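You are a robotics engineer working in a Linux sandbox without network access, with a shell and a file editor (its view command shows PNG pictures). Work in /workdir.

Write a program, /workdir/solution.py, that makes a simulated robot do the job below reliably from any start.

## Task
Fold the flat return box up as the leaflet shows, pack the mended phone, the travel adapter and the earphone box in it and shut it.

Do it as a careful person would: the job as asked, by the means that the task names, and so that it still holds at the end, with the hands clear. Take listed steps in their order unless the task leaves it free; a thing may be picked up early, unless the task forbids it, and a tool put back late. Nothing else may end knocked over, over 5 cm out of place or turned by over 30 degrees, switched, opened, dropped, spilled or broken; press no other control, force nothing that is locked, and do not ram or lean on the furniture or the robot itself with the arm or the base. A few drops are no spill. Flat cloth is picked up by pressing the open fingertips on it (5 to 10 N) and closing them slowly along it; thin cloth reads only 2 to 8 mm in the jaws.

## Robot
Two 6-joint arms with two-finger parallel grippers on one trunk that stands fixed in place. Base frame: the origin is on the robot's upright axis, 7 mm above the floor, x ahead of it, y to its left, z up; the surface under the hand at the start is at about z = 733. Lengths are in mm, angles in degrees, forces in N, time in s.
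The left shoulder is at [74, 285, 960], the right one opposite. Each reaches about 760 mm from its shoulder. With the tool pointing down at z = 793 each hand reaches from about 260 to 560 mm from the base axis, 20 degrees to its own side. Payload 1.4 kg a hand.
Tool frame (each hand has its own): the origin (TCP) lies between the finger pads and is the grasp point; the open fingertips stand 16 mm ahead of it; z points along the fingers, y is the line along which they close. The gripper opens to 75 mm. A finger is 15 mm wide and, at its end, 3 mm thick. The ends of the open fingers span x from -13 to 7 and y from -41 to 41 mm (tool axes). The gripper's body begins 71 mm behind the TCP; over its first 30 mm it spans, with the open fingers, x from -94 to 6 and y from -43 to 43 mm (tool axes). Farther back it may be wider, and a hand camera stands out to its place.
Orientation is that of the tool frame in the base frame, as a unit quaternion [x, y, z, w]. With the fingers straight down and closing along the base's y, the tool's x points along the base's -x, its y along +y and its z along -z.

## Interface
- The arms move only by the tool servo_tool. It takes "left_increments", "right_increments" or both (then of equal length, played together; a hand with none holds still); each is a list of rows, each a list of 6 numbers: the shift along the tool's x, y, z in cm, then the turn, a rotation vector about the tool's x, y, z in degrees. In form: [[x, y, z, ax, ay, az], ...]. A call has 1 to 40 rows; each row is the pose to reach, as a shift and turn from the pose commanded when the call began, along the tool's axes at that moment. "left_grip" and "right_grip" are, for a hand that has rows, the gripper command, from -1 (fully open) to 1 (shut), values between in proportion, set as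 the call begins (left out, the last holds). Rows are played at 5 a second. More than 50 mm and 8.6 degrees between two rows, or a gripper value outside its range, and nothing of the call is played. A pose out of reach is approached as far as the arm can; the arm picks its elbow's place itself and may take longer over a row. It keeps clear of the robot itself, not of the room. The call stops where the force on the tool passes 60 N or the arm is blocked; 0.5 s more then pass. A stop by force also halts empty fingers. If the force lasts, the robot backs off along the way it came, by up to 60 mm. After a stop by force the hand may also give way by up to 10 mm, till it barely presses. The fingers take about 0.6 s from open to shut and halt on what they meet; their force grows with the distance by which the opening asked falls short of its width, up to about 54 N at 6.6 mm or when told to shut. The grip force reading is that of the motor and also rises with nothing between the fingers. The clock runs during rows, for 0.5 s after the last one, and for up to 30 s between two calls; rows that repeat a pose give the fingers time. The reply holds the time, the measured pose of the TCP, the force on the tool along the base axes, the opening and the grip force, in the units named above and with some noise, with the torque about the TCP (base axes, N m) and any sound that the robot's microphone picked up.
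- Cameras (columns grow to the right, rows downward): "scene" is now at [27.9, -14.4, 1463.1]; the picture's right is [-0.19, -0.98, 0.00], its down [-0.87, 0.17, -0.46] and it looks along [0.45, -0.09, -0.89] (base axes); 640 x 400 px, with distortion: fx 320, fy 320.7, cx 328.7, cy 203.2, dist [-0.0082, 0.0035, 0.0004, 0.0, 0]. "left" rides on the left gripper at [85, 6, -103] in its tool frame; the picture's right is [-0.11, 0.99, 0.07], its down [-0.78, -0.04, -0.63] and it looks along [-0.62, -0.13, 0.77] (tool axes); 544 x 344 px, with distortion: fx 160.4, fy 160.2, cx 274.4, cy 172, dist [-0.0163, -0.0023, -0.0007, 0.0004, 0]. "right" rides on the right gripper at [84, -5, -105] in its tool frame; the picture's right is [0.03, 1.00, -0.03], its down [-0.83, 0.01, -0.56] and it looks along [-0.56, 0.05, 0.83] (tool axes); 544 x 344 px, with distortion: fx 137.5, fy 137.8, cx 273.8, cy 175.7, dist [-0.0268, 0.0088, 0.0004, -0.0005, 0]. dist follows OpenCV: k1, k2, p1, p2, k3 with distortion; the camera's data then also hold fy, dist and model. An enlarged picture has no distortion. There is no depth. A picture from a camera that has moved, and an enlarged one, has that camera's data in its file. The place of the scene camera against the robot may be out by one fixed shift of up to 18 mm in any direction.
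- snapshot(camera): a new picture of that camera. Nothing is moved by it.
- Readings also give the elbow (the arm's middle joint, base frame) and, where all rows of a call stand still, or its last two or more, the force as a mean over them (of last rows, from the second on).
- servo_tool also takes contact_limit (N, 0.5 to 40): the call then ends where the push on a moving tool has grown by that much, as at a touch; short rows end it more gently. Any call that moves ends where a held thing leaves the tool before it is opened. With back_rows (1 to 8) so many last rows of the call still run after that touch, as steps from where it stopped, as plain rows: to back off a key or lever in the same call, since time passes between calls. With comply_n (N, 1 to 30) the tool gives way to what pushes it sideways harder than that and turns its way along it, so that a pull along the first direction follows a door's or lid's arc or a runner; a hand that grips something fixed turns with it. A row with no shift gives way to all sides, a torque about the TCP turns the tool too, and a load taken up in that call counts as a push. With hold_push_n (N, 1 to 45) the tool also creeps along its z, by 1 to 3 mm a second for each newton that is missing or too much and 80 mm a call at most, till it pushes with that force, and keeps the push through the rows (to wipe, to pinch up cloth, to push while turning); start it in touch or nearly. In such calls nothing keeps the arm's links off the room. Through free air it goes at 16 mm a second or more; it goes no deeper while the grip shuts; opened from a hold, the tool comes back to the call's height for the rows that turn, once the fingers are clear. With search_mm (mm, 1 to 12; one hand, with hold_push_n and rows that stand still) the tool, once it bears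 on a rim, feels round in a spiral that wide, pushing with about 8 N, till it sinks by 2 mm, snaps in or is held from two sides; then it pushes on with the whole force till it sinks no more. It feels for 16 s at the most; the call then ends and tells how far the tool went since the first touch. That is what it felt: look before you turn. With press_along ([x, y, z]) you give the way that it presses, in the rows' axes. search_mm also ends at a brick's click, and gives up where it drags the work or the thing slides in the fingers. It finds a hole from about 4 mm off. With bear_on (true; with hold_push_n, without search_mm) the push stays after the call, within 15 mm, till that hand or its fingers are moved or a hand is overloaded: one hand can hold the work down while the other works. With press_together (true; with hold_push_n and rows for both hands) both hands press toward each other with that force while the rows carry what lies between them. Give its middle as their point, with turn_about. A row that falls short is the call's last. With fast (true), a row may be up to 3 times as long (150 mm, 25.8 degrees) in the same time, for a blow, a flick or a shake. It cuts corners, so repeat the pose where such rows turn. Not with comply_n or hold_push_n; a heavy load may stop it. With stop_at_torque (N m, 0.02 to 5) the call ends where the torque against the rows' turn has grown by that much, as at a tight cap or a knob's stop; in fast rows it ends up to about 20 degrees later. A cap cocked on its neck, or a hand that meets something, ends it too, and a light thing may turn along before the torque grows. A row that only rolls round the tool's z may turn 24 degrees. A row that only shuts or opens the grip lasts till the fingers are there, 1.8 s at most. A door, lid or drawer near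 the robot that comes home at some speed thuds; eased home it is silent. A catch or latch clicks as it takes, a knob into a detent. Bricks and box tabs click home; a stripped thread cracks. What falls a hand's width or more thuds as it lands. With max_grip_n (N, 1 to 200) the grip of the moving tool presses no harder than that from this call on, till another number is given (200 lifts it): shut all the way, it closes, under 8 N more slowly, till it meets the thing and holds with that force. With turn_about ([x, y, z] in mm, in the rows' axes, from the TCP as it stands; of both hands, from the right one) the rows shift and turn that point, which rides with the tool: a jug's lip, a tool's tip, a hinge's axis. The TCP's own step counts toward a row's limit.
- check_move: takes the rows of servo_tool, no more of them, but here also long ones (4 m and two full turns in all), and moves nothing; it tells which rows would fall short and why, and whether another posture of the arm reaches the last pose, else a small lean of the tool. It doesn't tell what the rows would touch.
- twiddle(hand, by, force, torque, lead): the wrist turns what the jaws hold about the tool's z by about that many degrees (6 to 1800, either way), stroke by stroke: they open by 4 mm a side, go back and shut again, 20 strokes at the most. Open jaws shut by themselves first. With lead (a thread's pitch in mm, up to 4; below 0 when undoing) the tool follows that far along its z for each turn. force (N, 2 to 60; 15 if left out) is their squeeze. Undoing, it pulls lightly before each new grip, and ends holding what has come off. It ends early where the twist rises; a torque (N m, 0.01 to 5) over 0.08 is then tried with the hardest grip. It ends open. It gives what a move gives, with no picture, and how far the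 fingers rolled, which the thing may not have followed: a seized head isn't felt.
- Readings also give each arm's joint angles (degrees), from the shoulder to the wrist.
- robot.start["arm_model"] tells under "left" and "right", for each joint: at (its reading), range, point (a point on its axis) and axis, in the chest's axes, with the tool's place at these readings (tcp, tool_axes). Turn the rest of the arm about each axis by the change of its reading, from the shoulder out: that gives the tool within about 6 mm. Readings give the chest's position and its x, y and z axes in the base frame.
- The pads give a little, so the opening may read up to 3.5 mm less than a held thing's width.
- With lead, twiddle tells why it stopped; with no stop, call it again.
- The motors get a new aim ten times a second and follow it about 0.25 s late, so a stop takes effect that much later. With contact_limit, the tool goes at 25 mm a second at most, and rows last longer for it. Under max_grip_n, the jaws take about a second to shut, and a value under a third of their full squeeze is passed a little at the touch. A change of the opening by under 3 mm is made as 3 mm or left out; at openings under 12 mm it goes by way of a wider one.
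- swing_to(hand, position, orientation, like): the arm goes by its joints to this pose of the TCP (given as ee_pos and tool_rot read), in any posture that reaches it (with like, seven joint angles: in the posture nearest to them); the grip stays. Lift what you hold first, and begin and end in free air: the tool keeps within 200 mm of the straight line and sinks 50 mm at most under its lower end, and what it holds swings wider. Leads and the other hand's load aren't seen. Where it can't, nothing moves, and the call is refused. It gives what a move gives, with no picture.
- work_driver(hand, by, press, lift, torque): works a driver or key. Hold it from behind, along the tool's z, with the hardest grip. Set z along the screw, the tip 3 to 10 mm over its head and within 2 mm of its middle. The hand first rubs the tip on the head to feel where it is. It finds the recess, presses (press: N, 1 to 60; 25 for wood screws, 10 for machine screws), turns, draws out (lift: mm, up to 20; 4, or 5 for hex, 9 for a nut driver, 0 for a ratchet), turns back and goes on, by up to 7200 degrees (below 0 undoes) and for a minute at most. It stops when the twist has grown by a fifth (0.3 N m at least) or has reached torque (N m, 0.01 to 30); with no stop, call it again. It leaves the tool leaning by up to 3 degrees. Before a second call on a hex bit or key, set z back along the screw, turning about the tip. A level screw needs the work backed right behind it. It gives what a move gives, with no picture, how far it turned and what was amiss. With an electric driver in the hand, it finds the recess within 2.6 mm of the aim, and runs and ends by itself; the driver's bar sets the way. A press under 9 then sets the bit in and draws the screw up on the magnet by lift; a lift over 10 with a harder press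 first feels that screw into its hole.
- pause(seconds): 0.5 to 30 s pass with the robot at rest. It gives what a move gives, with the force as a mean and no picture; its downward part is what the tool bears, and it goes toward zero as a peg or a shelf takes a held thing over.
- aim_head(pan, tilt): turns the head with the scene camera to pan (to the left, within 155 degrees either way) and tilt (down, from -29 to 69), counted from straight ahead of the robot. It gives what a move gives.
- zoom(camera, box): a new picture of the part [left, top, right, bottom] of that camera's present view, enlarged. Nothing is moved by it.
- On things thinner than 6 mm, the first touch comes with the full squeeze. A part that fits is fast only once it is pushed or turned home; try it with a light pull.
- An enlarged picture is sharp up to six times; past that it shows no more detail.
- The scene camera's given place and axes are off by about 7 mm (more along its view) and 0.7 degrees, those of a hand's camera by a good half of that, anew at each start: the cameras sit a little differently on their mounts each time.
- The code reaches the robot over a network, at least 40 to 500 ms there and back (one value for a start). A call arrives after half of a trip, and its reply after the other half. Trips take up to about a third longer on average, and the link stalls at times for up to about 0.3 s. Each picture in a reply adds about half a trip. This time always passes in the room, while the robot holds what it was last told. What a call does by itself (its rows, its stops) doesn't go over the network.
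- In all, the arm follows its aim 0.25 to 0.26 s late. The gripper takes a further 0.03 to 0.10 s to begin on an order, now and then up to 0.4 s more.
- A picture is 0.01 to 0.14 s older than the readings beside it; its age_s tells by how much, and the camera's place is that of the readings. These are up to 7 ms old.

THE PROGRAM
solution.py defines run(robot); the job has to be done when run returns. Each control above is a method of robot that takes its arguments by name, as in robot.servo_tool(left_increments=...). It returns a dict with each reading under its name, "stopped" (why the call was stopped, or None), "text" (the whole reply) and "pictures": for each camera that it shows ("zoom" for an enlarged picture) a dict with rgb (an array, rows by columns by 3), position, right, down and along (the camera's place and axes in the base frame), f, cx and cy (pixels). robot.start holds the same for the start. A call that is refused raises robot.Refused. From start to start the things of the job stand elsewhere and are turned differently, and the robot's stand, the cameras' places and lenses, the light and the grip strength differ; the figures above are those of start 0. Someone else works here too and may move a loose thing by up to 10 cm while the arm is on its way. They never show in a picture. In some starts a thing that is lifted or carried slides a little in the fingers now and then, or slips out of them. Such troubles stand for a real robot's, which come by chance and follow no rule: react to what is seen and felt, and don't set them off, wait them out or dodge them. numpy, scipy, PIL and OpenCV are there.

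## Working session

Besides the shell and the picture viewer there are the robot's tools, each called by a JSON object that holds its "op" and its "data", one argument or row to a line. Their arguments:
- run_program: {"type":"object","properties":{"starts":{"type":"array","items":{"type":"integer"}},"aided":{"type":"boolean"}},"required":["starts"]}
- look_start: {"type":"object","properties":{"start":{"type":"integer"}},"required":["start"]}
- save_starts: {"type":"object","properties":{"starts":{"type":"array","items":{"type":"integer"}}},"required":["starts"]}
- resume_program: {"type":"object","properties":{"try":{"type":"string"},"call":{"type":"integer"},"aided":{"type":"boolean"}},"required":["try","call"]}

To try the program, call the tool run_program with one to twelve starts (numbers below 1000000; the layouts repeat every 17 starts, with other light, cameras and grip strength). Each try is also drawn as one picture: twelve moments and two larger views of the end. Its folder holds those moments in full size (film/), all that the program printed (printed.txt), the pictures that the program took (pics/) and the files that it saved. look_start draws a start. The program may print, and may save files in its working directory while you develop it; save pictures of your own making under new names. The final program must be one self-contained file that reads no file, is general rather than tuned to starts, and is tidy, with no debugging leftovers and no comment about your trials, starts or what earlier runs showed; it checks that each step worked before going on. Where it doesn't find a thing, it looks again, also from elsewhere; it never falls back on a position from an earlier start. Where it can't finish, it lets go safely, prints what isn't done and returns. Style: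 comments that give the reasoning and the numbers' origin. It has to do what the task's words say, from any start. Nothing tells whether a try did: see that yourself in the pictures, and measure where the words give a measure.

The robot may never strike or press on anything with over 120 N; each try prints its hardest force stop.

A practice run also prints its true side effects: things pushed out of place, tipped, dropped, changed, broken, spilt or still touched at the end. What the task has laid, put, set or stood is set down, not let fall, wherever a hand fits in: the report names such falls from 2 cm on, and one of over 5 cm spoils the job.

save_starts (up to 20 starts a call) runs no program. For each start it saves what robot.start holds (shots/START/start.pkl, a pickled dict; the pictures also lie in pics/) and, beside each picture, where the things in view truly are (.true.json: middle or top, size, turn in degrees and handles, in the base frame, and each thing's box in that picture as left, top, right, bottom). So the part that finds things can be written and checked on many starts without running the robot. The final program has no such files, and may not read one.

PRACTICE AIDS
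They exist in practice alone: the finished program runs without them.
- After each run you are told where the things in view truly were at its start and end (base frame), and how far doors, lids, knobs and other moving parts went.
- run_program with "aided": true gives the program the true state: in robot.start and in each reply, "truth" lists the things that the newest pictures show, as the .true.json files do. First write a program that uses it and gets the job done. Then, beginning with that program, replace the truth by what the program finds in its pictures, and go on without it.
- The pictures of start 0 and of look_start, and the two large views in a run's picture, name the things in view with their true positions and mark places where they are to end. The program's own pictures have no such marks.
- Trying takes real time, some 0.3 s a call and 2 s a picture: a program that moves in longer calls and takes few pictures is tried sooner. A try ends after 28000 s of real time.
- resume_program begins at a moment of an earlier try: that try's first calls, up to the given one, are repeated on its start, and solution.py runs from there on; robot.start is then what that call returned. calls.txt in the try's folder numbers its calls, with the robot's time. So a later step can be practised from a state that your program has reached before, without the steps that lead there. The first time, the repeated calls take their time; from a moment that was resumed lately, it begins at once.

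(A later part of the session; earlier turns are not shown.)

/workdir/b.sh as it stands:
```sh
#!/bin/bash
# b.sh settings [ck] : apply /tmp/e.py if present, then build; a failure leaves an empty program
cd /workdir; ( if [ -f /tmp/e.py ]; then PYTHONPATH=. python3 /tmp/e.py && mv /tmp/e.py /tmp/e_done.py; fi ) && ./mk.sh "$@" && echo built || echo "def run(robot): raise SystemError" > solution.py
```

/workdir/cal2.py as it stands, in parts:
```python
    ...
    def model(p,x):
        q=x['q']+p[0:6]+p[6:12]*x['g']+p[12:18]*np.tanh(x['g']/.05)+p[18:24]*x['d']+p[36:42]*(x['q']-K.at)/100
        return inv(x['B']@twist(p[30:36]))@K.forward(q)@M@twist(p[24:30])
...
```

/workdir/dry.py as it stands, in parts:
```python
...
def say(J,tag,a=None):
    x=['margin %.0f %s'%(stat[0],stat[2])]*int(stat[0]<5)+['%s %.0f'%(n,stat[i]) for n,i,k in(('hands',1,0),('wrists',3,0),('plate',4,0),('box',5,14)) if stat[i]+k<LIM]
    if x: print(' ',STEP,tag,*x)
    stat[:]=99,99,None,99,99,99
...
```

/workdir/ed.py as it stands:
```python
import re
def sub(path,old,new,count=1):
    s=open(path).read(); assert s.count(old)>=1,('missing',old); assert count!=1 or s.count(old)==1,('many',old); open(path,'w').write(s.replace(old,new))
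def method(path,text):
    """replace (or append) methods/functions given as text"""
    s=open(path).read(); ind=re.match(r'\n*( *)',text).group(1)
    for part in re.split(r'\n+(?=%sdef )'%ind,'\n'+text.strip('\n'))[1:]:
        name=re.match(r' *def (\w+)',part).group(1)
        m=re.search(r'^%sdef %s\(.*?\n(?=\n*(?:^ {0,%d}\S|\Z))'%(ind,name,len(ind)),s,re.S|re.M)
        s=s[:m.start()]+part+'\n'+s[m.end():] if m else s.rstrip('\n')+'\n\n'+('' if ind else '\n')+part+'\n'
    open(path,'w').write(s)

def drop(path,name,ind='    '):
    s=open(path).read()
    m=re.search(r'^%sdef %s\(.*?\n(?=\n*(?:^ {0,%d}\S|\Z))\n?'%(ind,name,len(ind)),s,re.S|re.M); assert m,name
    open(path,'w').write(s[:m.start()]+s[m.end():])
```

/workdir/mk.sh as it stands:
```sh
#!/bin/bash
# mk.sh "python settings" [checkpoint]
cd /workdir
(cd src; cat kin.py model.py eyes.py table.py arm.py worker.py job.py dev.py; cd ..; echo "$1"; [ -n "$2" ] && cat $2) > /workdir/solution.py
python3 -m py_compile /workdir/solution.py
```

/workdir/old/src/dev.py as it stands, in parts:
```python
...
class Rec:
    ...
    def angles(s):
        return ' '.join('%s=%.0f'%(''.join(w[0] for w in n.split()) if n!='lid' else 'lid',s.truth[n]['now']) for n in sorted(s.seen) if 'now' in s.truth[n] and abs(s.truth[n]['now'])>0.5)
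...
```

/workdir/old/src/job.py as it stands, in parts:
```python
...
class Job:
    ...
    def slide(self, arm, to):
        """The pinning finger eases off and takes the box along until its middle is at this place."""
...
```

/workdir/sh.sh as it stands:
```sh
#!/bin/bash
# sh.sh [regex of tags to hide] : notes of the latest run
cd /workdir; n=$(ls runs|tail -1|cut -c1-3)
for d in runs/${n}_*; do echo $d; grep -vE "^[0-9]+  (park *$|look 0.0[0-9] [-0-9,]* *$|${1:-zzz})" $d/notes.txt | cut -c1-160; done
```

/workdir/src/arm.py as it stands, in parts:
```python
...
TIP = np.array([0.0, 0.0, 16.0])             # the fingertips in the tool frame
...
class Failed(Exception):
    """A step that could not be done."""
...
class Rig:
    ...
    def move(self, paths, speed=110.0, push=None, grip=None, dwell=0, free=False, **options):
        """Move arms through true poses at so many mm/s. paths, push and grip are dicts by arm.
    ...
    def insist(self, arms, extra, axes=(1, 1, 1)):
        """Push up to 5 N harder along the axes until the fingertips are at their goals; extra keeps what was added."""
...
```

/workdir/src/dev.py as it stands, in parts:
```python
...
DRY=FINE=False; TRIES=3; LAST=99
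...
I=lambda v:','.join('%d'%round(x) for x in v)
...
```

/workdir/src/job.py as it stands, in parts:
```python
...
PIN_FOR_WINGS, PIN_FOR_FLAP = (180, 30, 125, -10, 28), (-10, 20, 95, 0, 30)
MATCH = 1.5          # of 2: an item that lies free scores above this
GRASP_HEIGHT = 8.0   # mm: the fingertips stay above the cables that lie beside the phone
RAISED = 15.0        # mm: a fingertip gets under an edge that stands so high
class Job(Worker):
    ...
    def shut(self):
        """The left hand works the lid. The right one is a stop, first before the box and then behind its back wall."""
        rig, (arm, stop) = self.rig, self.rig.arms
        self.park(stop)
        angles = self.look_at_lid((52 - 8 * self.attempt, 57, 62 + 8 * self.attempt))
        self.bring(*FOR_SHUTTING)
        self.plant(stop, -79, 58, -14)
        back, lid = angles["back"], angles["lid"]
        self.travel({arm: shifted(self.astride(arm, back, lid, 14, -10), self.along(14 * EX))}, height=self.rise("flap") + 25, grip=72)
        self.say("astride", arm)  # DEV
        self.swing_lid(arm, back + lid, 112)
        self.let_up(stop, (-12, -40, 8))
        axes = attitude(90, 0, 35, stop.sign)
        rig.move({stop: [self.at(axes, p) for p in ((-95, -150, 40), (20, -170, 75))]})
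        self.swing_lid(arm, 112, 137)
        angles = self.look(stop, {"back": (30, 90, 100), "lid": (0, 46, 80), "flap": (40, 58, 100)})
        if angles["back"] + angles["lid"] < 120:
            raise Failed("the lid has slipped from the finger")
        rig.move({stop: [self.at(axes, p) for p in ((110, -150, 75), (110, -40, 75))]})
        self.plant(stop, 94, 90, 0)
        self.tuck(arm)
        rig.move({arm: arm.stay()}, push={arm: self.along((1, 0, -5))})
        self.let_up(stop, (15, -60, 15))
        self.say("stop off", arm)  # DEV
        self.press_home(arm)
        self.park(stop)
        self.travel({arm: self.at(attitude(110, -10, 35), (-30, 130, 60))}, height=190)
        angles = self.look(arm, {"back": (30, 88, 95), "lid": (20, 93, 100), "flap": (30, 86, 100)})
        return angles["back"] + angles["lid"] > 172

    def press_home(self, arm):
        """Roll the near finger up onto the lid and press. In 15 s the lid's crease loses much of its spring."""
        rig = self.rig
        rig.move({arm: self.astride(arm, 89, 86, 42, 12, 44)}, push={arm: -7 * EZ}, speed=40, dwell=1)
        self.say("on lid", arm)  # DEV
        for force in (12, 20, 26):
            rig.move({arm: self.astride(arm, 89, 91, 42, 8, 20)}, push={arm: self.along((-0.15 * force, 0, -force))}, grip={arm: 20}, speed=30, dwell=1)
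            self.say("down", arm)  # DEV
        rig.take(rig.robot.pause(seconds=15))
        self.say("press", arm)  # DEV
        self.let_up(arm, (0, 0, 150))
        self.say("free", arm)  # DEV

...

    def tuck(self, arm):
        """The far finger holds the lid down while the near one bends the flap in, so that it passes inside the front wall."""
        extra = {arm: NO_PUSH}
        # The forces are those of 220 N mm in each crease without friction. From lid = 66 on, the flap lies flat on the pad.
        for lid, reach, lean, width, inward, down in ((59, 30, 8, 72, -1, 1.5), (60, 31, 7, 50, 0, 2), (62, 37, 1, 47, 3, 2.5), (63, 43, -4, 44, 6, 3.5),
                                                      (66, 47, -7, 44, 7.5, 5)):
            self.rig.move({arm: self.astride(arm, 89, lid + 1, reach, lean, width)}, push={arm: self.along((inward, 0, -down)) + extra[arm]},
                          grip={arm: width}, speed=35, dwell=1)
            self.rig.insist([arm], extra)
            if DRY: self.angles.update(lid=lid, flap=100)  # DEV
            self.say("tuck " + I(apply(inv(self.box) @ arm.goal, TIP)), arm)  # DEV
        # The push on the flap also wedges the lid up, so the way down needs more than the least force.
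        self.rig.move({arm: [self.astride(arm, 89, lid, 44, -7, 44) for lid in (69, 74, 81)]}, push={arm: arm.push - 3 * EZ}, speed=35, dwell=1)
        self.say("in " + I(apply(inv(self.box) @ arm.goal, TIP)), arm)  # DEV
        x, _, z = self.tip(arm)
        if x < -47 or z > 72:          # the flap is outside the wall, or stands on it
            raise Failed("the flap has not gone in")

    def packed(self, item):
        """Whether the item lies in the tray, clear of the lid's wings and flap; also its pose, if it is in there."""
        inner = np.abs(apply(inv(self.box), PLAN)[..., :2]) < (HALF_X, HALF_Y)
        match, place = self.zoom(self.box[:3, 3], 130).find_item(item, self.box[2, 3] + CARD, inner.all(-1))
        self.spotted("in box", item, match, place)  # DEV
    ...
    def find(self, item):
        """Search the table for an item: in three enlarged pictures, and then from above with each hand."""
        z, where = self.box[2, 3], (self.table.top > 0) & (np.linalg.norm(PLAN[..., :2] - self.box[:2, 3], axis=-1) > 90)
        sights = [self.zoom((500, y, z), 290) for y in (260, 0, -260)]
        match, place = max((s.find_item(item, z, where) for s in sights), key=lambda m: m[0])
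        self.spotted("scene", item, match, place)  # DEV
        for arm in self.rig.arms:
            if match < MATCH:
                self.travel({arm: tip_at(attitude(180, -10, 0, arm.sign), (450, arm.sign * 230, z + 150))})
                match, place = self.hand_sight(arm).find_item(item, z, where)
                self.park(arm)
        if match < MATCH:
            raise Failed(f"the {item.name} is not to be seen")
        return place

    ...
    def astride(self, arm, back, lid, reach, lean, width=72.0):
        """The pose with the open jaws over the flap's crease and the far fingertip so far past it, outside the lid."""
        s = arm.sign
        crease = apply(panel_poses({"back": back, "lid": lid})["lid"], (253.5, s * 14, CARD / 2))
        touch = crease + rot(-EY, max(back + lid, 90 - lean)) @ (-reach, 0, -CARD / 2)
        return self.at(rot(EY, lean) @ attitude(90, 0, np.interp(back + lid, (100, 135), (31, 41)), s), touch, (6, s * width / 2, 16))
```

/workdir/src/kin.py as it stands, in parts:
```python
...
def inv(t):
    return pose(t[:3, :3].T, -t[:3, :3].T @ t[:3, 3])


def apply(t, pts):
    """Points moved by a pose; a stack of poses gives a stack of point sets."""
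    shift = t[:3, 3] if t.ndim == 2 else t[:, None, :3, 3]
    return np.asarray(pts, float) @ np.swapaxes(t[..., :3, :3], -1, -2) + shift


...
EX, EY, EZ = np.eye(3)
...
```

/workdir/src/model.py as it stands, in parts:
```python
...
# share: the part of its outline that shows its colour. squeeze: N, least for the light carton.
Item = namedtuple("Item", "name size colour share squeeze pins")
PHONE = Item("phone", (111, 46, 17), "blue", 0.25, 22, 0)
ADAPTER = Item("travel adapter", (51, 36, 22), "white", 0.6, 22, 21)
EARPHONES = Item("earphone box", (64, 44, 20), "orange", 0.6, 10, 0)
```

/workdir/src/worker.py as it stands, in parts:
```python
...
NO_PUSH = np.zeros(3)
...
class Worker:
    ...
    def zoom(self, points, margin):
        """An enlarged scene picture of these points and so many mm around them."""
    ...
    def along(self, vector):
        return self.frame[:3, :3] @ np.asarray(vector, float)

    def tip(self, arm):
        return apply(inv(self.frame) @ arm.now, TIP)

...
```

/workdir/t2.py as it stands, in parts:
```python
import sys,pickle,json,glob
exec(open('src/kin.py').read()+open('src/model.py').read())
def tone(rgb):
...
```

{"op": "resume_program", "data": {
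  "try": "078_start21",
  "call": 414,
  "aided": true
}}

```text
start 21: the program ran to its end; ended at 972 s after 36 calls; force stops 0; side effects: none; picture: runs/082_start21/film.png
truly, at the start (base frame, mm): flat return box middle [418.0, -38.0, 739.0], turned -88.0 degrees; mended phone middle [517.0, 209.0, 746.0], turned -16.0 degrees; flat return box inside top [419.0, -38.0, 741.0], turned -88.0 degrees; travel adapter middle [469.0, -274.0, 749.0], turned 77.0 degrees; earphone box middle [380.0, -263.0, 748.0], turned -22.0 degrees; flat return box left front ear middle [316.0, 74.0, 739.0], turned to -0.0 degrees (shut 90.0, open 0.0); flat return box inner wall middle [266.0, -43.0, 739.0], turned to -0.0 degrees (shut 90.0, open 0.0); flat return box wall top middle [294.0, -42.0, 739.0], turned to -0.0 degrees (shut 90.0, open 0.0); flat return box front wall middle [322.0, -41.0, 739.0], turned to -0.0 degrees (shut 90.0, open 0.0); flat return box left side middle [414.0, 78.0, 739.0], turned to 0.0 degrees (shut 90.0, open 0.0); flat return box right front ear middle [324.0, -157.0, 739.0], turned to -0.0 degrees (shut 90.0, open 0.0); flat return box right side middle [422.0, -154.0, 739.0], turned to 0.0 degrees (shut 90.0, open 0.0); flat return box left back ear middle [509.0, 81.0, 739.0], turned to 0.0 degrees (shut 90.0, open 0.0); blue charging lead middle [332.0, 285.0, 740.0]; narrow blue plug middle [436.0, 229.0, 742.0], turned -77.0 degrees; flat return box back wall middle [514.0, -35.0, 739.0], turned to -0.0 degrees (shut 90.0, open 0.0)
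truly, at the end (base frame, mm): flat return box middle [418.0, -4.0, 739.0], turned -98.0 degrees; mended phone middle [454.0, 2.0, 749.0], turned -98.0 degrees; flat return box inside top [419.0, -5.0, 741.0], turned -98.0 degrees; travel adapter middle [402.0, 32.0, 752.0], turned -98.0 degrees; earphone box middle [394.0, -46.0, 751.0], turned 81.0 degrees; blue charging lead middle [332.0, 285.0, 740.0]; green charging lead middle [353.0, 463.0, 740.0]; narrow green plug middle [426.0, 401.0, 742.0], turned -122.0 degrees; wide blue plug middle [431.0, 330.0, 742.0], turned -89.0 degrees; wide green plug middle [474.0, 462.0, 742.0], turned -86.0 degrees; narrow blue plug middle [436.0, 229.0, 742.0], turned -77.0 degrees; flat return box right side middle [405.0, -95.0, 764.0], turned to 89.5 degrees (shut 90.0, open 0.0); flat return box right lid wing middle [481.0, -101.0, 845.0], turned to 91.4 degrees (shut 90.0, open 0.0); flat return box left side middle [430.0, 86.0, 764.0], turned to 90.0 degrees (shut 90.0, open 0.0); charger switch middle [601.0, 519.0, 801.0], slid to 0.0 (shut 0.0, open 14.0); flat return box right back ear middle [477.0, -78.0, 764.0], turned to 87.4 degrees (shut 90.0, open 0.0)
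truly, parts that move: flat return box left front ear turns from 90 (shut) to 0 (open) degrees: -0 at the start, -0 to 89.6 on the way, 89.6 at the end; flat return box inner wall turns from 90 (shut) to 0 (open) degrees: -0 at the start, -0 to 88.9 on the way, 88.9 at the end; flat return box wall top turns from 90 (shut) to 0 (open) degrees: -0 at the start, -0 to 90.2 on the way, 90.2 at the end; flat return box front wall turns from 90 (shut) to 0 (open) degrees: -0 at the start, -0 to 89.4 on the way, 89.4 at the end; flat return box left side turns from 90 (shut) to 0 (open) degrees: 0 at the start, 0 to 90 on the way, 90 at the end; flat return box right front ear turns from 90 (shut) to 0 (open) degrees: -0 at the start, -0 to 89.6 on the way, 89.6 at the end; flat return box right side turns from 90 (shut) to 0 (open) degrees: 0 at the start, 0 to 89.5 on the way, 89.5 at the end; flat return box left back ear turns from 90 (shut) to 0 (open) degrees: 0 at the start, 0 to 90 on the way, 87.2 at the end
```

```bash
cd /workdir && ./sh.sh | sed -E 's/(phone|eb|ta)@[^ ]+ y[^ ]+ t0 //g'
```

```text
runs/082_start21
414  # 16 shut 420,-7,-2
417  look 0.09 2,1,-1 rock 0/0 back 43/43 lid 2/0 flap 52/58
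420  stop r -82,-5,3 F 0,-1,11 
421  astride l 183,8,109 F 1,0,1 w72 
422  swing l -5,12,141 F 4,-1,1 w72 back=90 lid=24 lbe=90 
425  swing l -44,13,122 F 1,0,1 w72 lid=49 rbe=90 BOX -4,0,1 
427  look 0.01 1,0,0 back 92/90 lid 48/49 flap 60/58
431  stop r 93,-7,3 F 0,-2,17 
432  tuck -50,10,114 l -50,11,111 F -1,1,1 w72 lid=60 
435  tuck -39,10,110 l -39,11,107 F -3,0,0 w50 BOX -4,0,0 
438  tuck -35,10,101 l -31,8,103 F 0,0,1 w47 back=84 lid=67 flap=76 BOX -4,0,0 
441  tuck -29,10,95 l -30,11,93 F -2,0,2 w45 lid=71 flap=92 BOX -4,1,0 
442  tuck -28,10,88 l -26,11,87 F -3,0,2 w45 lid=74 flap=108 BOX -3,1,-1 
443  in -37,10,69 l -27,13,74 F -7,4,10 w46 lid=79 flap=114 
443 AT shut:1372 tuck:1442
447 AGAIN shut the flap has not gone in
447 GAVE UP 16 shutting the lid
449  park back=51 lid=45 flap=64 lbe=87 rbe=87 BOX -10,-4,-7 
450  end BOX -10,-4,-7 
```

```bash
cd /workdir && cat > /tmp/e.py <<'EOF'
from ed import *
J='src/job.py'; W='src/worker.py'
method(J,'''    def tuck(self, arm):
        """The far finger holds the lid down while the near one bends the flap in, so that it passes inside the front wall."""
        rig, extra = self.rig, {arm: NO_PUSH}
        # The forces are those that the creases take without friction. Under them the back wall gives a little.
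        for back, lid, reach, lean, width, inward, down in ((89, 60, 30, 8, 72, -1, 1.5), (89, 61, 31, 7, 50, 0, 2), (88, 64, 38, 2, 47, 3, 2.5),
                                                            (87, 66, 45, -2, 47, 6, 3.5), (87, 69, 50, -4, 47, 7.5, 5)):
            rig.move({arm: self.astride(arm, back, lid, reach, lean, width)}, push={arm: self.along((inward, 0, -down)) + extra[arm]},
                     grip={arm: width}, speed=35, dwell=1)
            rig.insist([arm], extra)
            if DRY: self.angles.update(lid=lid, flap=100)  # DEV
            self.say("tuck " + I(apply(inv(self.box) @ arm.goal, TIP)), arm)  # DEV
        # The hand now turns with the lid, so that nothing has to slide.
        path, push = [self.astride(arm, 87, 69 + turn, 50, -4 - turn, 47) for turn in (4, 8, 13)], arm.push
        for more in (1, 3, 6):
            rig.move({arm: path}, push={arm: push - more * EZ}, speed=35, dwell=1)
            self.say("in " + I(apply(inv(self.box) @ arm.goal, TIP)), arm)  # DEV
            path = path[-1:]
            x, _, z = self.tip(arm) - apply(inv(self.box) @ arm.goal, TIP)
            if x > -12 and z < 5:          # else the flap is outside the wall, or stands on it
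                return
        raise Failed("the flap has not gone in")
''')
sub(J,"self.astride(arm, 89, 86, 42, 12, 44)","self.astride(arm, 88, 87, 48, 11, 47)")
sub(J,"self.astride(arm, 89, 91, 42, 8, 20)","self.astride(arm, 89, 91, 48, 6, 20)")
EOF
./b.sh "FINE=False; TRIES=1" runs/078_start21/ck_16_414.txt && for o in 0,0 -12,-20; do LIM=20 OFF=$o python3 dry.py "[16]" 4 | sed -E 's/ box [0-9]+//' | grep -E "hands|wrists|plate|margin|cannot"; done
```

```text
built
  16 stop plate 11
  16 astride plate 11
  16 swing plate 11
  16 swing plate 7
```

{"op": "resume_program", "data": {
  "try": "078_start21",
  "call": 414,
  "aided": true
}}

```text
start 21: the program ran to its end; ended at 1000 s after 42 calls; force stops 0; side effects: none; picture: runs/083_start21/film.png
truly, at the start (base frame, mm): flat return box middle [418.0, -38.0, 739.0], turned -88.0 degrees; mended phone middle [517.0, 209.0, 746.0], turned -16.0 degrees; flat return box inside top [419.0, -38.0, 741.0], turned -88.0 degrees; travel adapter middle [469.0, -274.0, 749.0], turned 77.0 degrees; earphone box middle [380.0, -263.0, 748.0], turned -22.0 degrees; flat return box left front ear middle [316.0, 74.0, 739.0], turned to -0.0 degrees (shut 90.0, open 0.0); flat return box inner wall middle [266.0, -43.0, 739.0], turned to -0.0 degrees (shut 90.0, open 0.0); flat return box wall top middle [294.0, -42.0, 739.0], turned to -0.0 degrees (shut 90.0, open 0.0); flat return box front wall middle [322.0, -41.0, 739.0], turned to -0.0 degrees (shut 90.0, open 0.0); flat return box left side middle [414.0, 78.0, 739.0], turned to 0.0 degrees (shut 90.0, open 0.0); flat return box right front ear middle [324.0, -157.0, 739.0], turned to -0.0 degrees (shut 90.0, open 0.0);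 flat return box right side middle [422.0, -154.0, 739.0], turned to 0.0 degrees (shut 90.0, open 0.0); flat return box left back ear middle [509.0, 81.0, 739.0], turned to 0.0 degrees (shut 90.0, open 0.0); blue charging lead middle [332.0, 285.0, 740.0]; narrow blue plug middle [436.0, 229.0, 742.0], turned -77.0 degrees; flat return box back wall middle [514.0, -35.0, 739.0], turned to -0.0 degrees (shut 90.0, open 0.0)
truly, at the end (base frame, mm): flat return box middle [442.0, 0.0, 739.0], turned -92.0 degrees; blue charging lead middle [332.0, 285.0, 740.0]; green charging lead middle [353.0, 463.0, 740.0]; narrow green plug middle [426.0, 401.0, 742.0], turned -122.0 degrees; wide blue plug middle [431.0, 330.0, 742.0], turned -89.0 degrees; wide green plug middle [474.0, 462.0, 742.0], turned -86.0 degrees; narrow blue plug middle [436.0, 229.0, 742.0], turned -77.0 degrees; flat return box right side middle [439.0, -91.0, 764.0], turned to 89.7 degrees (shut 90.0, open 0.0); flat return box right lid wing middle [444.0, -87.0, 766.0], turned to 89.6 degrees (shut 90.0, open 0.0); flat return box left front ear middle [375.0, 65.0, 764.0], turned to 89.6 degrees (shut 90.0, open 0.0); flat return box left side middle [445.0, 92.0, 764.0], turned to 90.0 degrees (shut 90.0, open 0.0); flat return box left lid wing middle [449.0, 87.0, 766.0], turned to 90.4 degrees (shut 90.0, open 0.0); charger switch middle [601.0, 519.0, 801.0], slid to 0.0 (shut 0.0, open 14.0); flat return box wall top middle [373.0, 2.0, 788.0], turned to 90.1 degrees (shut 90.0, open 0.0); flat return box front wall middle [370.0, 2.0, 764.0], turned to 89.4 degrees (shut 90.0, open 0.0); flat return box inner wall middle [377.0, 2.0, 764.0], turned to 89.1 degrees (shut 90.0, open 0.0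)
truly, parts that move: flat return box left front ear turns from 90 (shut) to 0 (open) degrees: -0 at the start, -0 to 89.6 on the way, 89.6 at the end; flat return box inner wall turns from 90 (shut) to 0 (open) degrees: -0 at the start, -0 to 89.1 on the way, 89.1 at the end; flat return box wall top turns from 90 (shut) to 0 (open) degrees: -0 at the start, -0 to 90.2 on the way, 90.1 at the end; flat return box front wall turns from 90 (shut) to 0 (open) degrees: -0 at the start, -0 to 89.4 on the way, 89.4 at the end; flat return box left side turns from 90 (shut) to 0 (open) degrees: 0 at the start, 0 to 90 on the way, 90 at the end; flat return box right front ear turns from 90 (shut) to 0 (open) degrees: -0 at the start, -0 to 89.6 on the way, 89.6 at the end; flat return box right side turns from 90 (shut) to 0 (open) degrees: 0 at the start, 0 to 89.7 on the way, 89.7 at the end; flat return box left back ear turns from 90 (shut) to 0 (open) degrees: 0 at the start, 0 to 90 on the way, 89.5 at the end
```

```bash
cd /workdir && ./sh.sh | sed -E 's/(phone|eb|ta)@[^ ]+ y[^ ]+ t0 //g' | tail -n +8
```

```text
427  look 0.01 0,0,0 back 92/90 lid 47/48 flap 60/58
431  stop r 93,-7,3 F 1,-2,17 
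433  tuck -50,10,114 l -51,11,112 F -1,1,0 w72 lid=60 
434  tuck -39,10,110 l -40,8,109 F -2,1,1 w50 BOX -7,0,0 
436  tuck -33,10,101 l -29,9,100 F 0,0,1 w47 back=84 lid=67 flap=83 BOX -4,0,0 
439  tuck -27,10,95 l -24,10,94 F -2,0,1 w48 flap=105 BOX -4,0,0 
440  tuck -24,10,88 l -24,11,86 F -2,0,3 w48 lid=72 flap=110 BOX -3,0,-1 
441  in -30,10,65 l -30,13,63 F -3,0,2 w48 back=87 lid=85 flap=114 
443  stop off l -36,16,58 F -1,-1,1 w48 lid=88 flap=99 rw=91 
444  on lid l -25,17,53 F 0,1,2 w47 back=89 lid=94 flap=86 lw=90 BOX 15,0,-1 
445  down l -30,18,49 F 0,2,11 w20 BOX 15,0,-1 
446  down l -32,20,48 F 1,2,19 w20 BOX 15,0,-1 
447  down l -34,23,46 F 2,2,22 w20 BOX 15,0,-1 
448  press l -34,22,46 F 1,1,22 w20 BOX 15,0,-1 
449  free l -34,23,193 F 0,-1,-1 w20 BOX 15,0,-1 
450  park BOX 15,0,-1 
453 LOOK! 0.01 0,0,0 back 89/88 lid 93/95 flap 67/85
453 DONE
456  end 
```

```bash
cd /workdir && cat > /tmp/e.py <<'EOF'
from ed import *
J='src/job.py'; W='src/worker.py'; M='src/model.py'
sub(J,"rig.move({arm: self.astride(arm, 88, 87, 48, 11, 47)}, push={arm: -7 * EZ}","rig.move({arm: self.astride(arm, 88, 87, 42, 11, 47)}, push={arm: -4 * EZ}")
sub(J,"self.astride(arm, 89, 91, 48, 6, 20)","self.astride(arm, 89, 91, 45, 6, 20)")
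sub(J,"for force in (12, 20, 26):","for force in (10, 20):")
sub(J,"push={arm: self.along((1, 0, -5))})","push={arm: self.along((1, 0, -4))})")
sub(M,'"name size colour share squeeze pins"','"name size colour share squeeze pins match"')
sub(M,'0.25, 22, 0)','0.25, 22, 0, 1.5)'); sub(M,'0.6, 22, 21)','0.6, 22, 21, 1.8)'); sub(M,'0.6, 10, 0)','0.6, 10, 0, 1.5)')
sub(J,"MATCH = 1.5          # of 2: an item that lies free scores above this\n","")
sub(J,"if match < MATCH:","if match < enough:",0)
sub(J,'''        sights = [self.zoom((500, y, z), 290)''','''        enough = item.match - 0.05 * self.attempt
        sights = [self.zoom((500, y, z), 290)''')
EOF
./b.sh "TRIES=4"; cat src/kin.py | head -20; cat src/eyes.py
```

```text
built
import re
from collections import namedtuple
from contextlib import suppress
from itertools import product

import numpy as np
import cv2
from scipy.ndimage import grey_erosion
from scipy.optimize import differential_evolution
from scipy.spatial.transform import Rotation


def unit(v):
    v = np.asarray(v, float)
    return v / np.linalg.norm(v)


def rotv(v):
    """Rotation matrix of a rotation vector in radians."""
    return cv2.Rodrigues(np.asarray(v, float).reshape(3, 1))[0]


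# ---------------------------------------------------------------- cameras
class View:
    """A picture with its lens and the pose of its camera (x right, y down, z along)."""

    def __init__(self, picture):
        self.rgb = np.asarray(picture["rgb"], np.float32)
        self.f = np.array([picture["f"], picture.get("fy", picture["f"])], float)
        self.centre = np.array([picture["cx"], picture["cy"]], float)
        self.dist = np.array(picture.get("dist", np.zeros(5)), float)
        axes = np.array([picture["right"], picture["down"], picture["along"]], float).T
        self.given = pose(Rotation.from_matrix(axes).as_matrix(), picture["position"])
        self.pose = self.given
        self.size = np.array(self.rgb.shape[1::-1])

    def project(self, points, camera=None):
        """Pixels of points; those behind the camera or far outside its view come out far off the picture."""
        c = apply(inv(self.pose if camera is None else camera), points)
        z = np.maximum(c[..., 2], 1e-3)
        x, y = c[..., 0] / z, c[..., 1] / z
        k1, k2, p1, p2 = self.dist[:4]
        r2 = np.minimum(x * x + y * y, 6.0)
        k = 1 + k1 * r2 + k2 * r2 * r2
        near = r2 < 6.0
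        return np.stack([x * k + near * (2 * p1 * x * y + p2 * (r2 + 2 * x * x)),
                         y * k + near * (2 * p2 * x * y + p1 * (r2 + 2 * y * y))], -1) * self.f + self.centre

    def rays(self, pixels):
        matrix = np.array([[self.f[0], 0, self.centre[0]], [0, self.f[1], self.centre[1]], [0, 0, 1]])
        xy = cv2.undistortPoints(np.asarray(pixels, float).reshape(-1, 1, 2), matrix, self.dist).reshape(-1, 2)
        return np.c_[xy, np.ones(len(xy))] @ self.pose[:3, :3].T

    def on_plane(self, pixels, z):
        d = self.rays(pixels)
        return self.pose[:3, 3] + d * ((z - self.pose[2, 3]) / d[:, 2:])

    def inside(self, pixels, border=2):
        return ((pixels > border) & (pixels < self.size - 1 - border)).all(-1)


def sample(image, pixels):
    p = np.clip(pixels, -10, 3000).astype(np.float32)
    return cv2.remap(image, p[..., 0], p[..., 1], cv2.INTER_LINEAR, borderMode=cv2.BORDER_REPLICATE)


def twist(v):
    """A small motion from three shifts (mm) and three turns (degrees)."""
    return pose(rotv(np.radians(v[3:6])), v[:3])


def tone_of(rgb):
    """Warmth (log red/blue), greenness and log brightness: a colour cast or the light only shifts these."""
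    r, g, b = np.moveaxis(np.log(cv2.GaussianBlur(rgb, (0, 0), 0.8) + 8), -1, 0)
    return np.stack([r - b, g - (r + b) / 2, (r + g + b) / 3], -1)


def ramp(x, low, high):
    return np.clip((x - low) / (high - low), 0, 1)


def disc(radius):
    return cv2.getStructuringElement(cv2.MORPH_ELLIPSE, (2 * int(radius) + 1,) * 2)


def silhouette(shape, solids):
    """Mask of convex solids, each given by the pixels of its corners."""
    mask = np.zeros(shape, np.uint8)
    for corners in solids:
        cv2.fillConvexPoly(mask, cv2.convexHull(np.int32(np.clip(corners, -1500, 2000) * 16)), 1, shift=4)
    return mask


def masked_sum(image, mask):
    return cv2.mean(image, mask)[0] * cv2.countNonZero(mask)


def search(score, guess, bounds, rounds=45):
    """Maximise a score of many parameter sets at once; where it is indifferent, stay near the guess."""
    guess, bounds = np.array(guess, float), np.array(bounds, float)
    span = bounds[:, 1] - bounds[:, 0]

    def cost(p):
        return 60 * (((p.T - guess) / span) ** 2).sum(1) - score(p)
    start = np.clip(guess, bounds[:, 0] + 0.01, bounds[:, 1] - 0.01)
    best = differential_evolution(cost, bounds, x0=start, popsize=10, maxiter=rounds, tol=0, mutation=(0.4, 0.9), recombination=0.8,
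                                  seed=0, polish=False, vectorized=True, updating="deferred")
    return best.x, -best.fun


def grid(xs, ys):
    return np.stack([*np.meshgrid(xs, ys, indexing="ij"), np.zeros((len(xs), len(ys)))], -1)


CELL = 4.0
PLAN = grid(np.arange(120, 940, CELL), np.arange(-600, 601, CELL))       # the table as seen from above
AROUND = grid(*[np.arange(-340, 341, CELL)] * 2)


def depth_in(yaw, x0, x1, half_width):
    """How deep each cell around the origin lies within a turned rectangle (below 0: outside)."""
    x, y, _ = np.moveaxis(AROUND @ rot(EZ, yaw), -1, 0)
    return np.minimum(np.minimum(x - x0, x1 - x), half_width - np.abs(y))


def summed(image, kernel):
    return cv2.filter2D(np.float32(image), -1, np.float32(kernel), borderType=cv2.BORDER_CONSTANT)


def palette(view, z):
    """The table's tone in this camera, and how much warmer the card is: the bluest parts ahead are table."""
    pixels = view.project(grid(np.arange(340, 720, CELL), np.arange(-450, 450, CELL)) + z * EZ)
    tones = sample(tone_of(view.rgb), pixels)[view.inside(pixels)]
    table = np.median(tones[tones[:, 0] < np.percentile(tones[:, 0], 50)], 0)
    warmth = tones[:, 0] - table[0]
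    return table, np.median(np.r_[0.6, warmth[(warmth > 0.42) & (warmth < 1.1)]])


def box_solids(view, box, angles):
    return [view.project(apply(box @ t, CORNERS[name])) for name, t in panel_poses(angles).items()]


class Sight:
    """A picture sorted by colour against the blue-grey table, which fills much of every picture."""

    def __init__(self, view, table, card):
        self.view = view
        tone = tone_of(view.rgb)
        near = (np.abs(tone - table) < (0.11, 0.06, 0.4)).all(-1)
        warmth, green, light = np.moveaxis(np.float32(tone - (np.median(tone[near], 0) if near.mean() > 0.05 else table)), -1, 0)
        self.tone = np.dstack([warmth, green, light])  # DEV
        # Grey things (arms, floor, adapter) are about 0.22 warmer than the table, the card about 0.6.
        self.table = ramp(np.abs(warmth), 0.16, 0.09) * ramp(np.abs(green), 0.1, 0.05) * ramp(light, -0.6, -0.4) * ramp(light, 0.3, 0.18)
        hue = green / np.maximum(warmth, 0.1)         # red -0.3, orange -0.1 to 0.2, yellow 0.35
        # Red against green tells orange from card (0.43 of its warmth) even where glare makes it pale.
        orange = ramp((warmth / 2 - green) / card, 0.56, 0.68) * ramp(np.abs(hue - 0.03), 0.27, 0.2)
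        self.card = ramp(warmth / card, 0.5, 0.7) * ramp(warmth / card, 2.1, 1.8)
        self.colour = {"blue": ramp(warmth, -0.09, -0.18),
                       "orange": orange,
                       "white": ramp(light, 0.08, 0.2) * (1 - self.card) * ramp(np.abs(warmth - 0.25), 0.25, 0.15)}
        # What is neither card nor table may hide the card, so it hardly counts against it.
        self.evidence = np.float32(1.05 * self.card - 0.95 * self.table - 0.05)
        # The open flutes make a cut edge a dark line.
        lines = cv2.morphologyEx(light, cv2.MORPH_BLACKHAT, disc(5))
        self.flutes = cv2.GaussianBlur(np.float32(ramp(lines, 0.05, 0.45) * cv2.dilate(self.card, disc(3))), (0, 0), 1.5)

    def from_above(self, image, z):
        pixels = self.view.project(PLAN + z * EZ)
        return sample(np.float32(image), pixels) * self.view.inside(pixels)

    def box_score(self, boxes, angles, edged):
        """For a stack of poses and angles: card covered less table covered, plus cut edges that lie on dark lines."""
        view, poses = self.view, panel_poses(angles)
        total = np.array([masked_sum(self.evidence, silhouette(self.card.shape, c)) for c in zip(*box_solids(view, boxes, angles))])
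        for name in [n for n in edged if len(CUT_EDGES.get(n, ()))]:
            t, edge = boxes @ poses[name], CUT_EDGES[name]
            points = apply(t, edge[:, :3])
            to_eye = view.pose[:3, 3] - points
            facing = (edge[:, 3:] @ np.swapaxes(t[:, :3, :3], 1, 2) * to_eye).sum(-1) / np.linalg.norm(to_eye, axis=-1)
            pixels = view.project(points)
            total += 30 * (sample(self.flutes, pixels) * view.inside(pixels) * ramp(facing, 0.2, 0.7)).sum(1)
        return total

    def box_mask(self, box, angles):
        return silhouette(self.card.shape, box_solids(self.view, box, angles))

    def misfit(self, box, angles):
        """The share of the outline that has table just inside it or card just outside."""
        mask = self.box_mask(box, angles)
        inner = cv2.erode(mask, disc(3)) - cv2.erode(mask, disc(6))
        outer = cv2.dilate(mask, disc(6)) - cv2.dilate(mask, disc(3))
        wrong = masked_sum(self.table, inner) + masked_sum(self.card, outer)
        return (wrong + 20) / (wrong + masked_sum(self.card, inner) + 20)

    def find_item(self, item, z, where):
        """The best match (score up to 2, pose) for an item that lies at height z on the cells `where` of the plan."""
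        length, width, height = item.size
        own = self.colour[item.colour]
        foreign = np.maximum((1 - self.table) * (1 - self.card), own)
        maps = [self.from_above(m, z + height / 2) for m in (1 - foreign, own)]
        if item.colour != "blue":          # the phone's white keys lie within its blue frame
            maps[1] *= 1 - cv2.morphologyEx(np.uint8(self.from_above(cv2.dilate(self.colour["blue"], disc(1)), z + height / 2) > 0.7),
                                            cv2.MORPH_CLOSE, disc(int(26 / CELL)))
        matches = []
        for yaw in range(0, 180, 12):
            depth = depth_in(yaw, -length / 2, length / 2, width / 2)[60:-60, 60:-60]
            inside, ring = depth > 0, (depth < -14) & (depth > -28)
            # An item fills its rectangle, lies free all round (unlike the labels and cases of the
            # chargers' row) and shows its colour on a good part of it.
            score = summed(maps[0], ring / ring.sum() - inside / inside.sum()) + np.minimum(summed(maps[1], inside / inside.sum()) / item.share, 1)
            cell = np.unravel_index((score * where).argmax(), score.shape)
            matches.append((score[cell] * where[cell], *PLAN[cell][:2], yaw))
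        match, *guess = max(matches)
        corners = np.array([(x, y, h) for x in (-length / 2, length / 2) for y in (-width / 2, width / 2) for h in (0, height)])
        evidence = np.float32(own + foreign - 1)

        def fit(p):
            solids = self.view.project(apply(flat_pose(p[0], p[1], z, p[2]), corners * p[3][:, None, None]))
            return 3 * np.array([masked_sum(evidence, silhouette(own.shape, [s])) for s in solids])
        p, _ = search(fit, guess + [1], [(g - 20, g + 20) for g in guess] + [(0.85, 1.15)], 30)
        # The pins of a Europlug are 19 mm apart; x is to point their way.
        pins = [(length / 2 * p[3] + x, y, height / 2) for x in range(5, 17, 2) for y in (-11.5, -9.5, -7.5, 7.5, 9.5, 11.5)]
        ways = [flat_pose(p[0], p[1], z, p[2] + turn) for turn in (0, 180)]
        return match, max(ways, key=lambda way: sample(np.float32(foreign), self.view.project(apply(way, pins))).sum())


def fit_box(sights, box, angles, ranges, shift, turn):
    """The box's place, and the folds named in ranges, that explain the pictures best; first the fit's score."""
    names = list(ranges)

    def state(p):
        return flat_pose(p[0], p[1], box[2, 3], p[2]), {**angles, **dict(zip(names, p[3:]))}
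    guess = [box[0, 3], box[1, 3], yaw_of(box)]
    bounds = [(g - d, g + d) for g, d in zip(guess, (shift, shift, turn))] + list(ranges.values())
    p, best = search(lambda p: sum(s.box_score(*state(p), names) for s in sights), guess + [angles[n] for n in names], bounds)
    return (best, *state(p))


BLANK_EDGES = np.vstack(list(CUT_EDGES.values()))


def blank_edges(view, camera, reach):
    """Where the flat blank's edges show within so many pixels of their predicted places."""
    points, normals = BLANK_EDGES[:, :3].copy(), BLANK_EDGES[:, 3:]
    # An edge turned away shows its upper rim; of one that faces the camera, the upper third still looks like card.
    points[:, 2] = np.where(((camera[:3, 3] - points) * normals).sum(1) > 0, 1.9, CARD)
    pixels = view.project(points, camera)
    along = view.project(points + np.cross(EZ, normals), camera) - pixels
    out = np.c_[along[:, 1], -along[:, 0]] / (np.linalg.norm(along, axis=1)[:, None] + 1e-9)
    out *= np.sign(((view.project(points + normals, camera) - pixels) * out).sum(1))[:, None]
    steps = np.arange(-reach - 3, reach + 3.01, 0.5)
    profile = sample(view.rgb, pixels[:, None] + steps[None, :, None] * out[:, None])
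    warmth = profile[..., 0] - profile[..., 2]
    drop, steps = warmth[:, :-4] - warmth[:, 4:], steps[2:-2]
    rows, window = np.arange(len(points)), np.arange(-4, 5)
    peak = 4 + (drop * np.exp(-0.5 * (steps / reach) ** 2))[:, 4:-4].argmax(1)
    weights = np.clip(drop[rows[:, None], peak[:, None] + window] - 0.2 * drop[rows, peak][:, None], 0, None)
    found = pixels + (steps[peak] + 0.5 * (weights @ window) / (weights.sum(1) + 1e-9))[:, None] * out
    bluer_outside = profile[rows, peak + 7, 2] > 1.05 * profile[rows, peak - 3, 2]
    good = view.inside(found, 4) & view.inside(pixels) & (drop[rows, peak] > 12) & bluer_outside
    return points[good], found[good], out[good]


def aim_at_blank(view, camera):
    """Turn a roughly known camera (box frame) so that the flat blank's outline falls on the card's."""
    warmth = cv2.GaussianBlur(view.rgb[..., 0] - view.rgb[..., 2], (0, 0), 2.5)
    probes = np.stack([BLANK_EDGES[::2, :3] + side * BLANK_EDGES[::2, 3:] for side in (-8, 8)])

    def contrast(candidate):
        pixels = view.project(probes, candidate)
        within, without = sample(warmth, pixels)
        return ((within - without) * view.inside(pixels).all(0)).sum()
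    return max((camera @ twist(np.array([0, 0, 0, a, b, roll])) for roll in range(-6, 7, 3)
                for a in np.arange(-14, 14.1, 1.4) for b in np.arange(-11.2, 11.3, 1.4)), key=contrast)


def locate_camera(view, camera):
    """The camera's pose in the frame of the flat blank, with its covariance; None if the edges don't match."""
    for reach in (10, 8, 5, 3, 2, 2):
        points, found, out = blank_edges(view, camera, reach)
        if len(points) < 60:
            return None

        def residuals(motion):
            return ((view.project(points, camera @ twist(motion)) - found) * out).sum(1)
        for _ in range(3):
            r = residuals(np.zeros(6))
            j = np.stack([(residuals(0.01 * e) - r) / 0.01 for e in np.eye(6)], 1)
            weight = 1 / (1 + (4 * r / reach) ** 2)
            normal = j.T @ (j * weight[:, None])
            camera = camera @ twist(-np.linalg.solve(normal + 0.01 * reach ** 2 * np.eye(6), j.T @ (weight * r)))
    # An edge is found to about half a pixel.
    return (camera, 0.25 * np.linalg.inv(normal + 1e-6 * np.eye(6))) if np.median(np.abs(r)) < 0.5 else None
```

View /workdir/runs/083_start21/film.png

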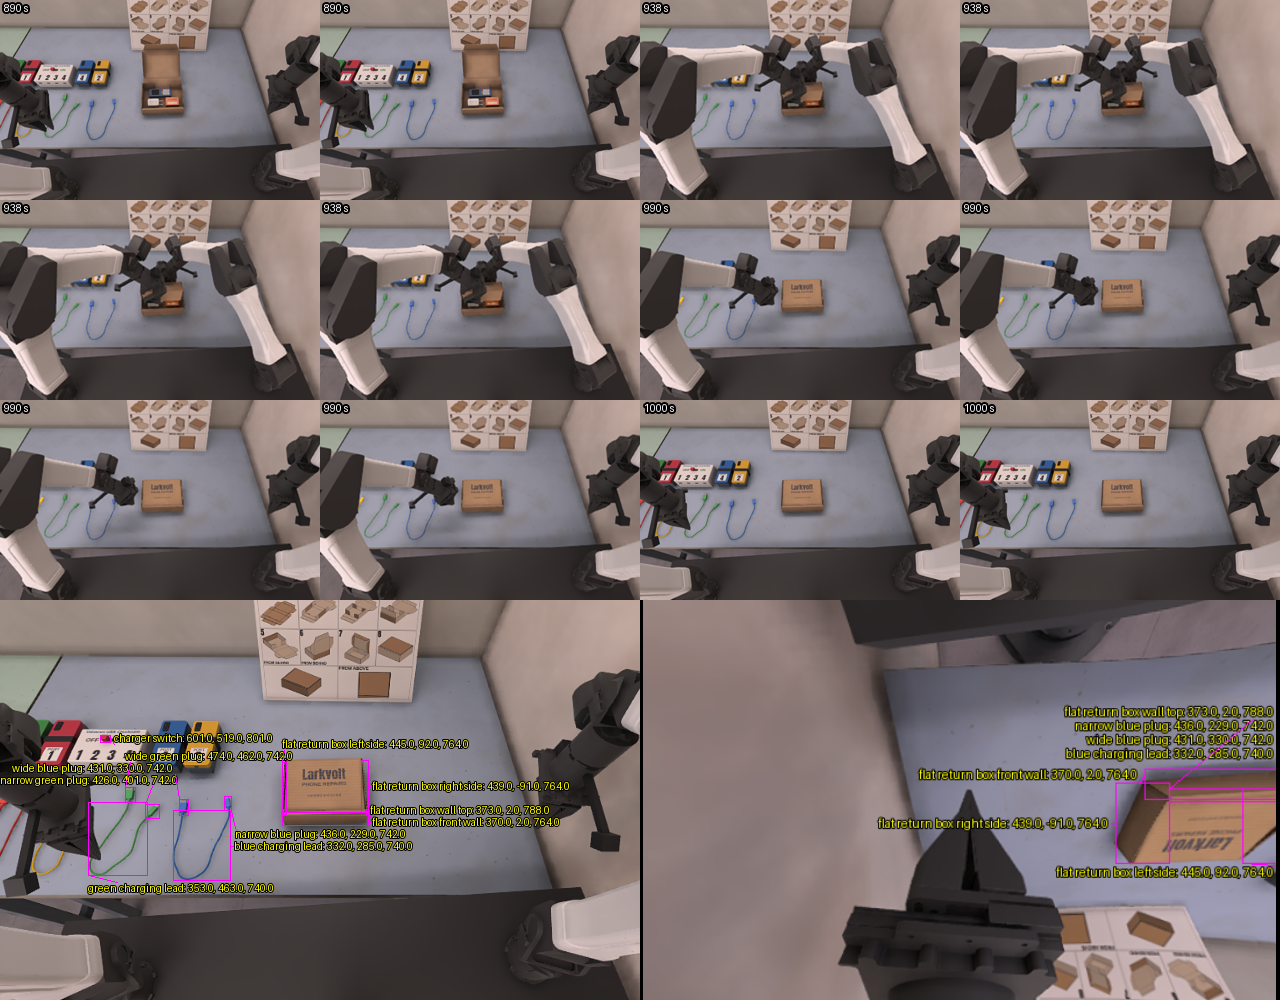

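```bash
cd /workdir && cat > su.sh <<'EOF'
#!/bin/bash
# su.sh [run number] : trouble lines only
cd /workdir; n=${1:-$(ls runs|tail -1|cut -c1-3)}
for d in runs/${n}_*; do echo "== ${d#runs/}"; awk '/  # /{st=$3} /AGAIN|STOP|GAVE|DONE|EXC|ANCHOR/{print "["st"] "$0}' $d/notes.txt | cut -c1-150; done
EOF
cat > st.sh <<'EOF'
#!/bin/bash
# st.sh RUN_start STEP [hide regex]: notes of one step
cd /workdir; awk -v s=$2 '/  # /{st=$3} st==s' runs/${1%_*}_start${1#*_}/notes.txt | grep -vE "^[0-9]+  (park *$|look 0.0[0-9] [-0-9,]* *$|${3:-zzz})" | cut -c1-150
EOF
chmod +x su.sh st.sh; sed -i '/grey_erosion/d' src/kin.py; ./b.sh "TRIES=4"
```

```text
built
```

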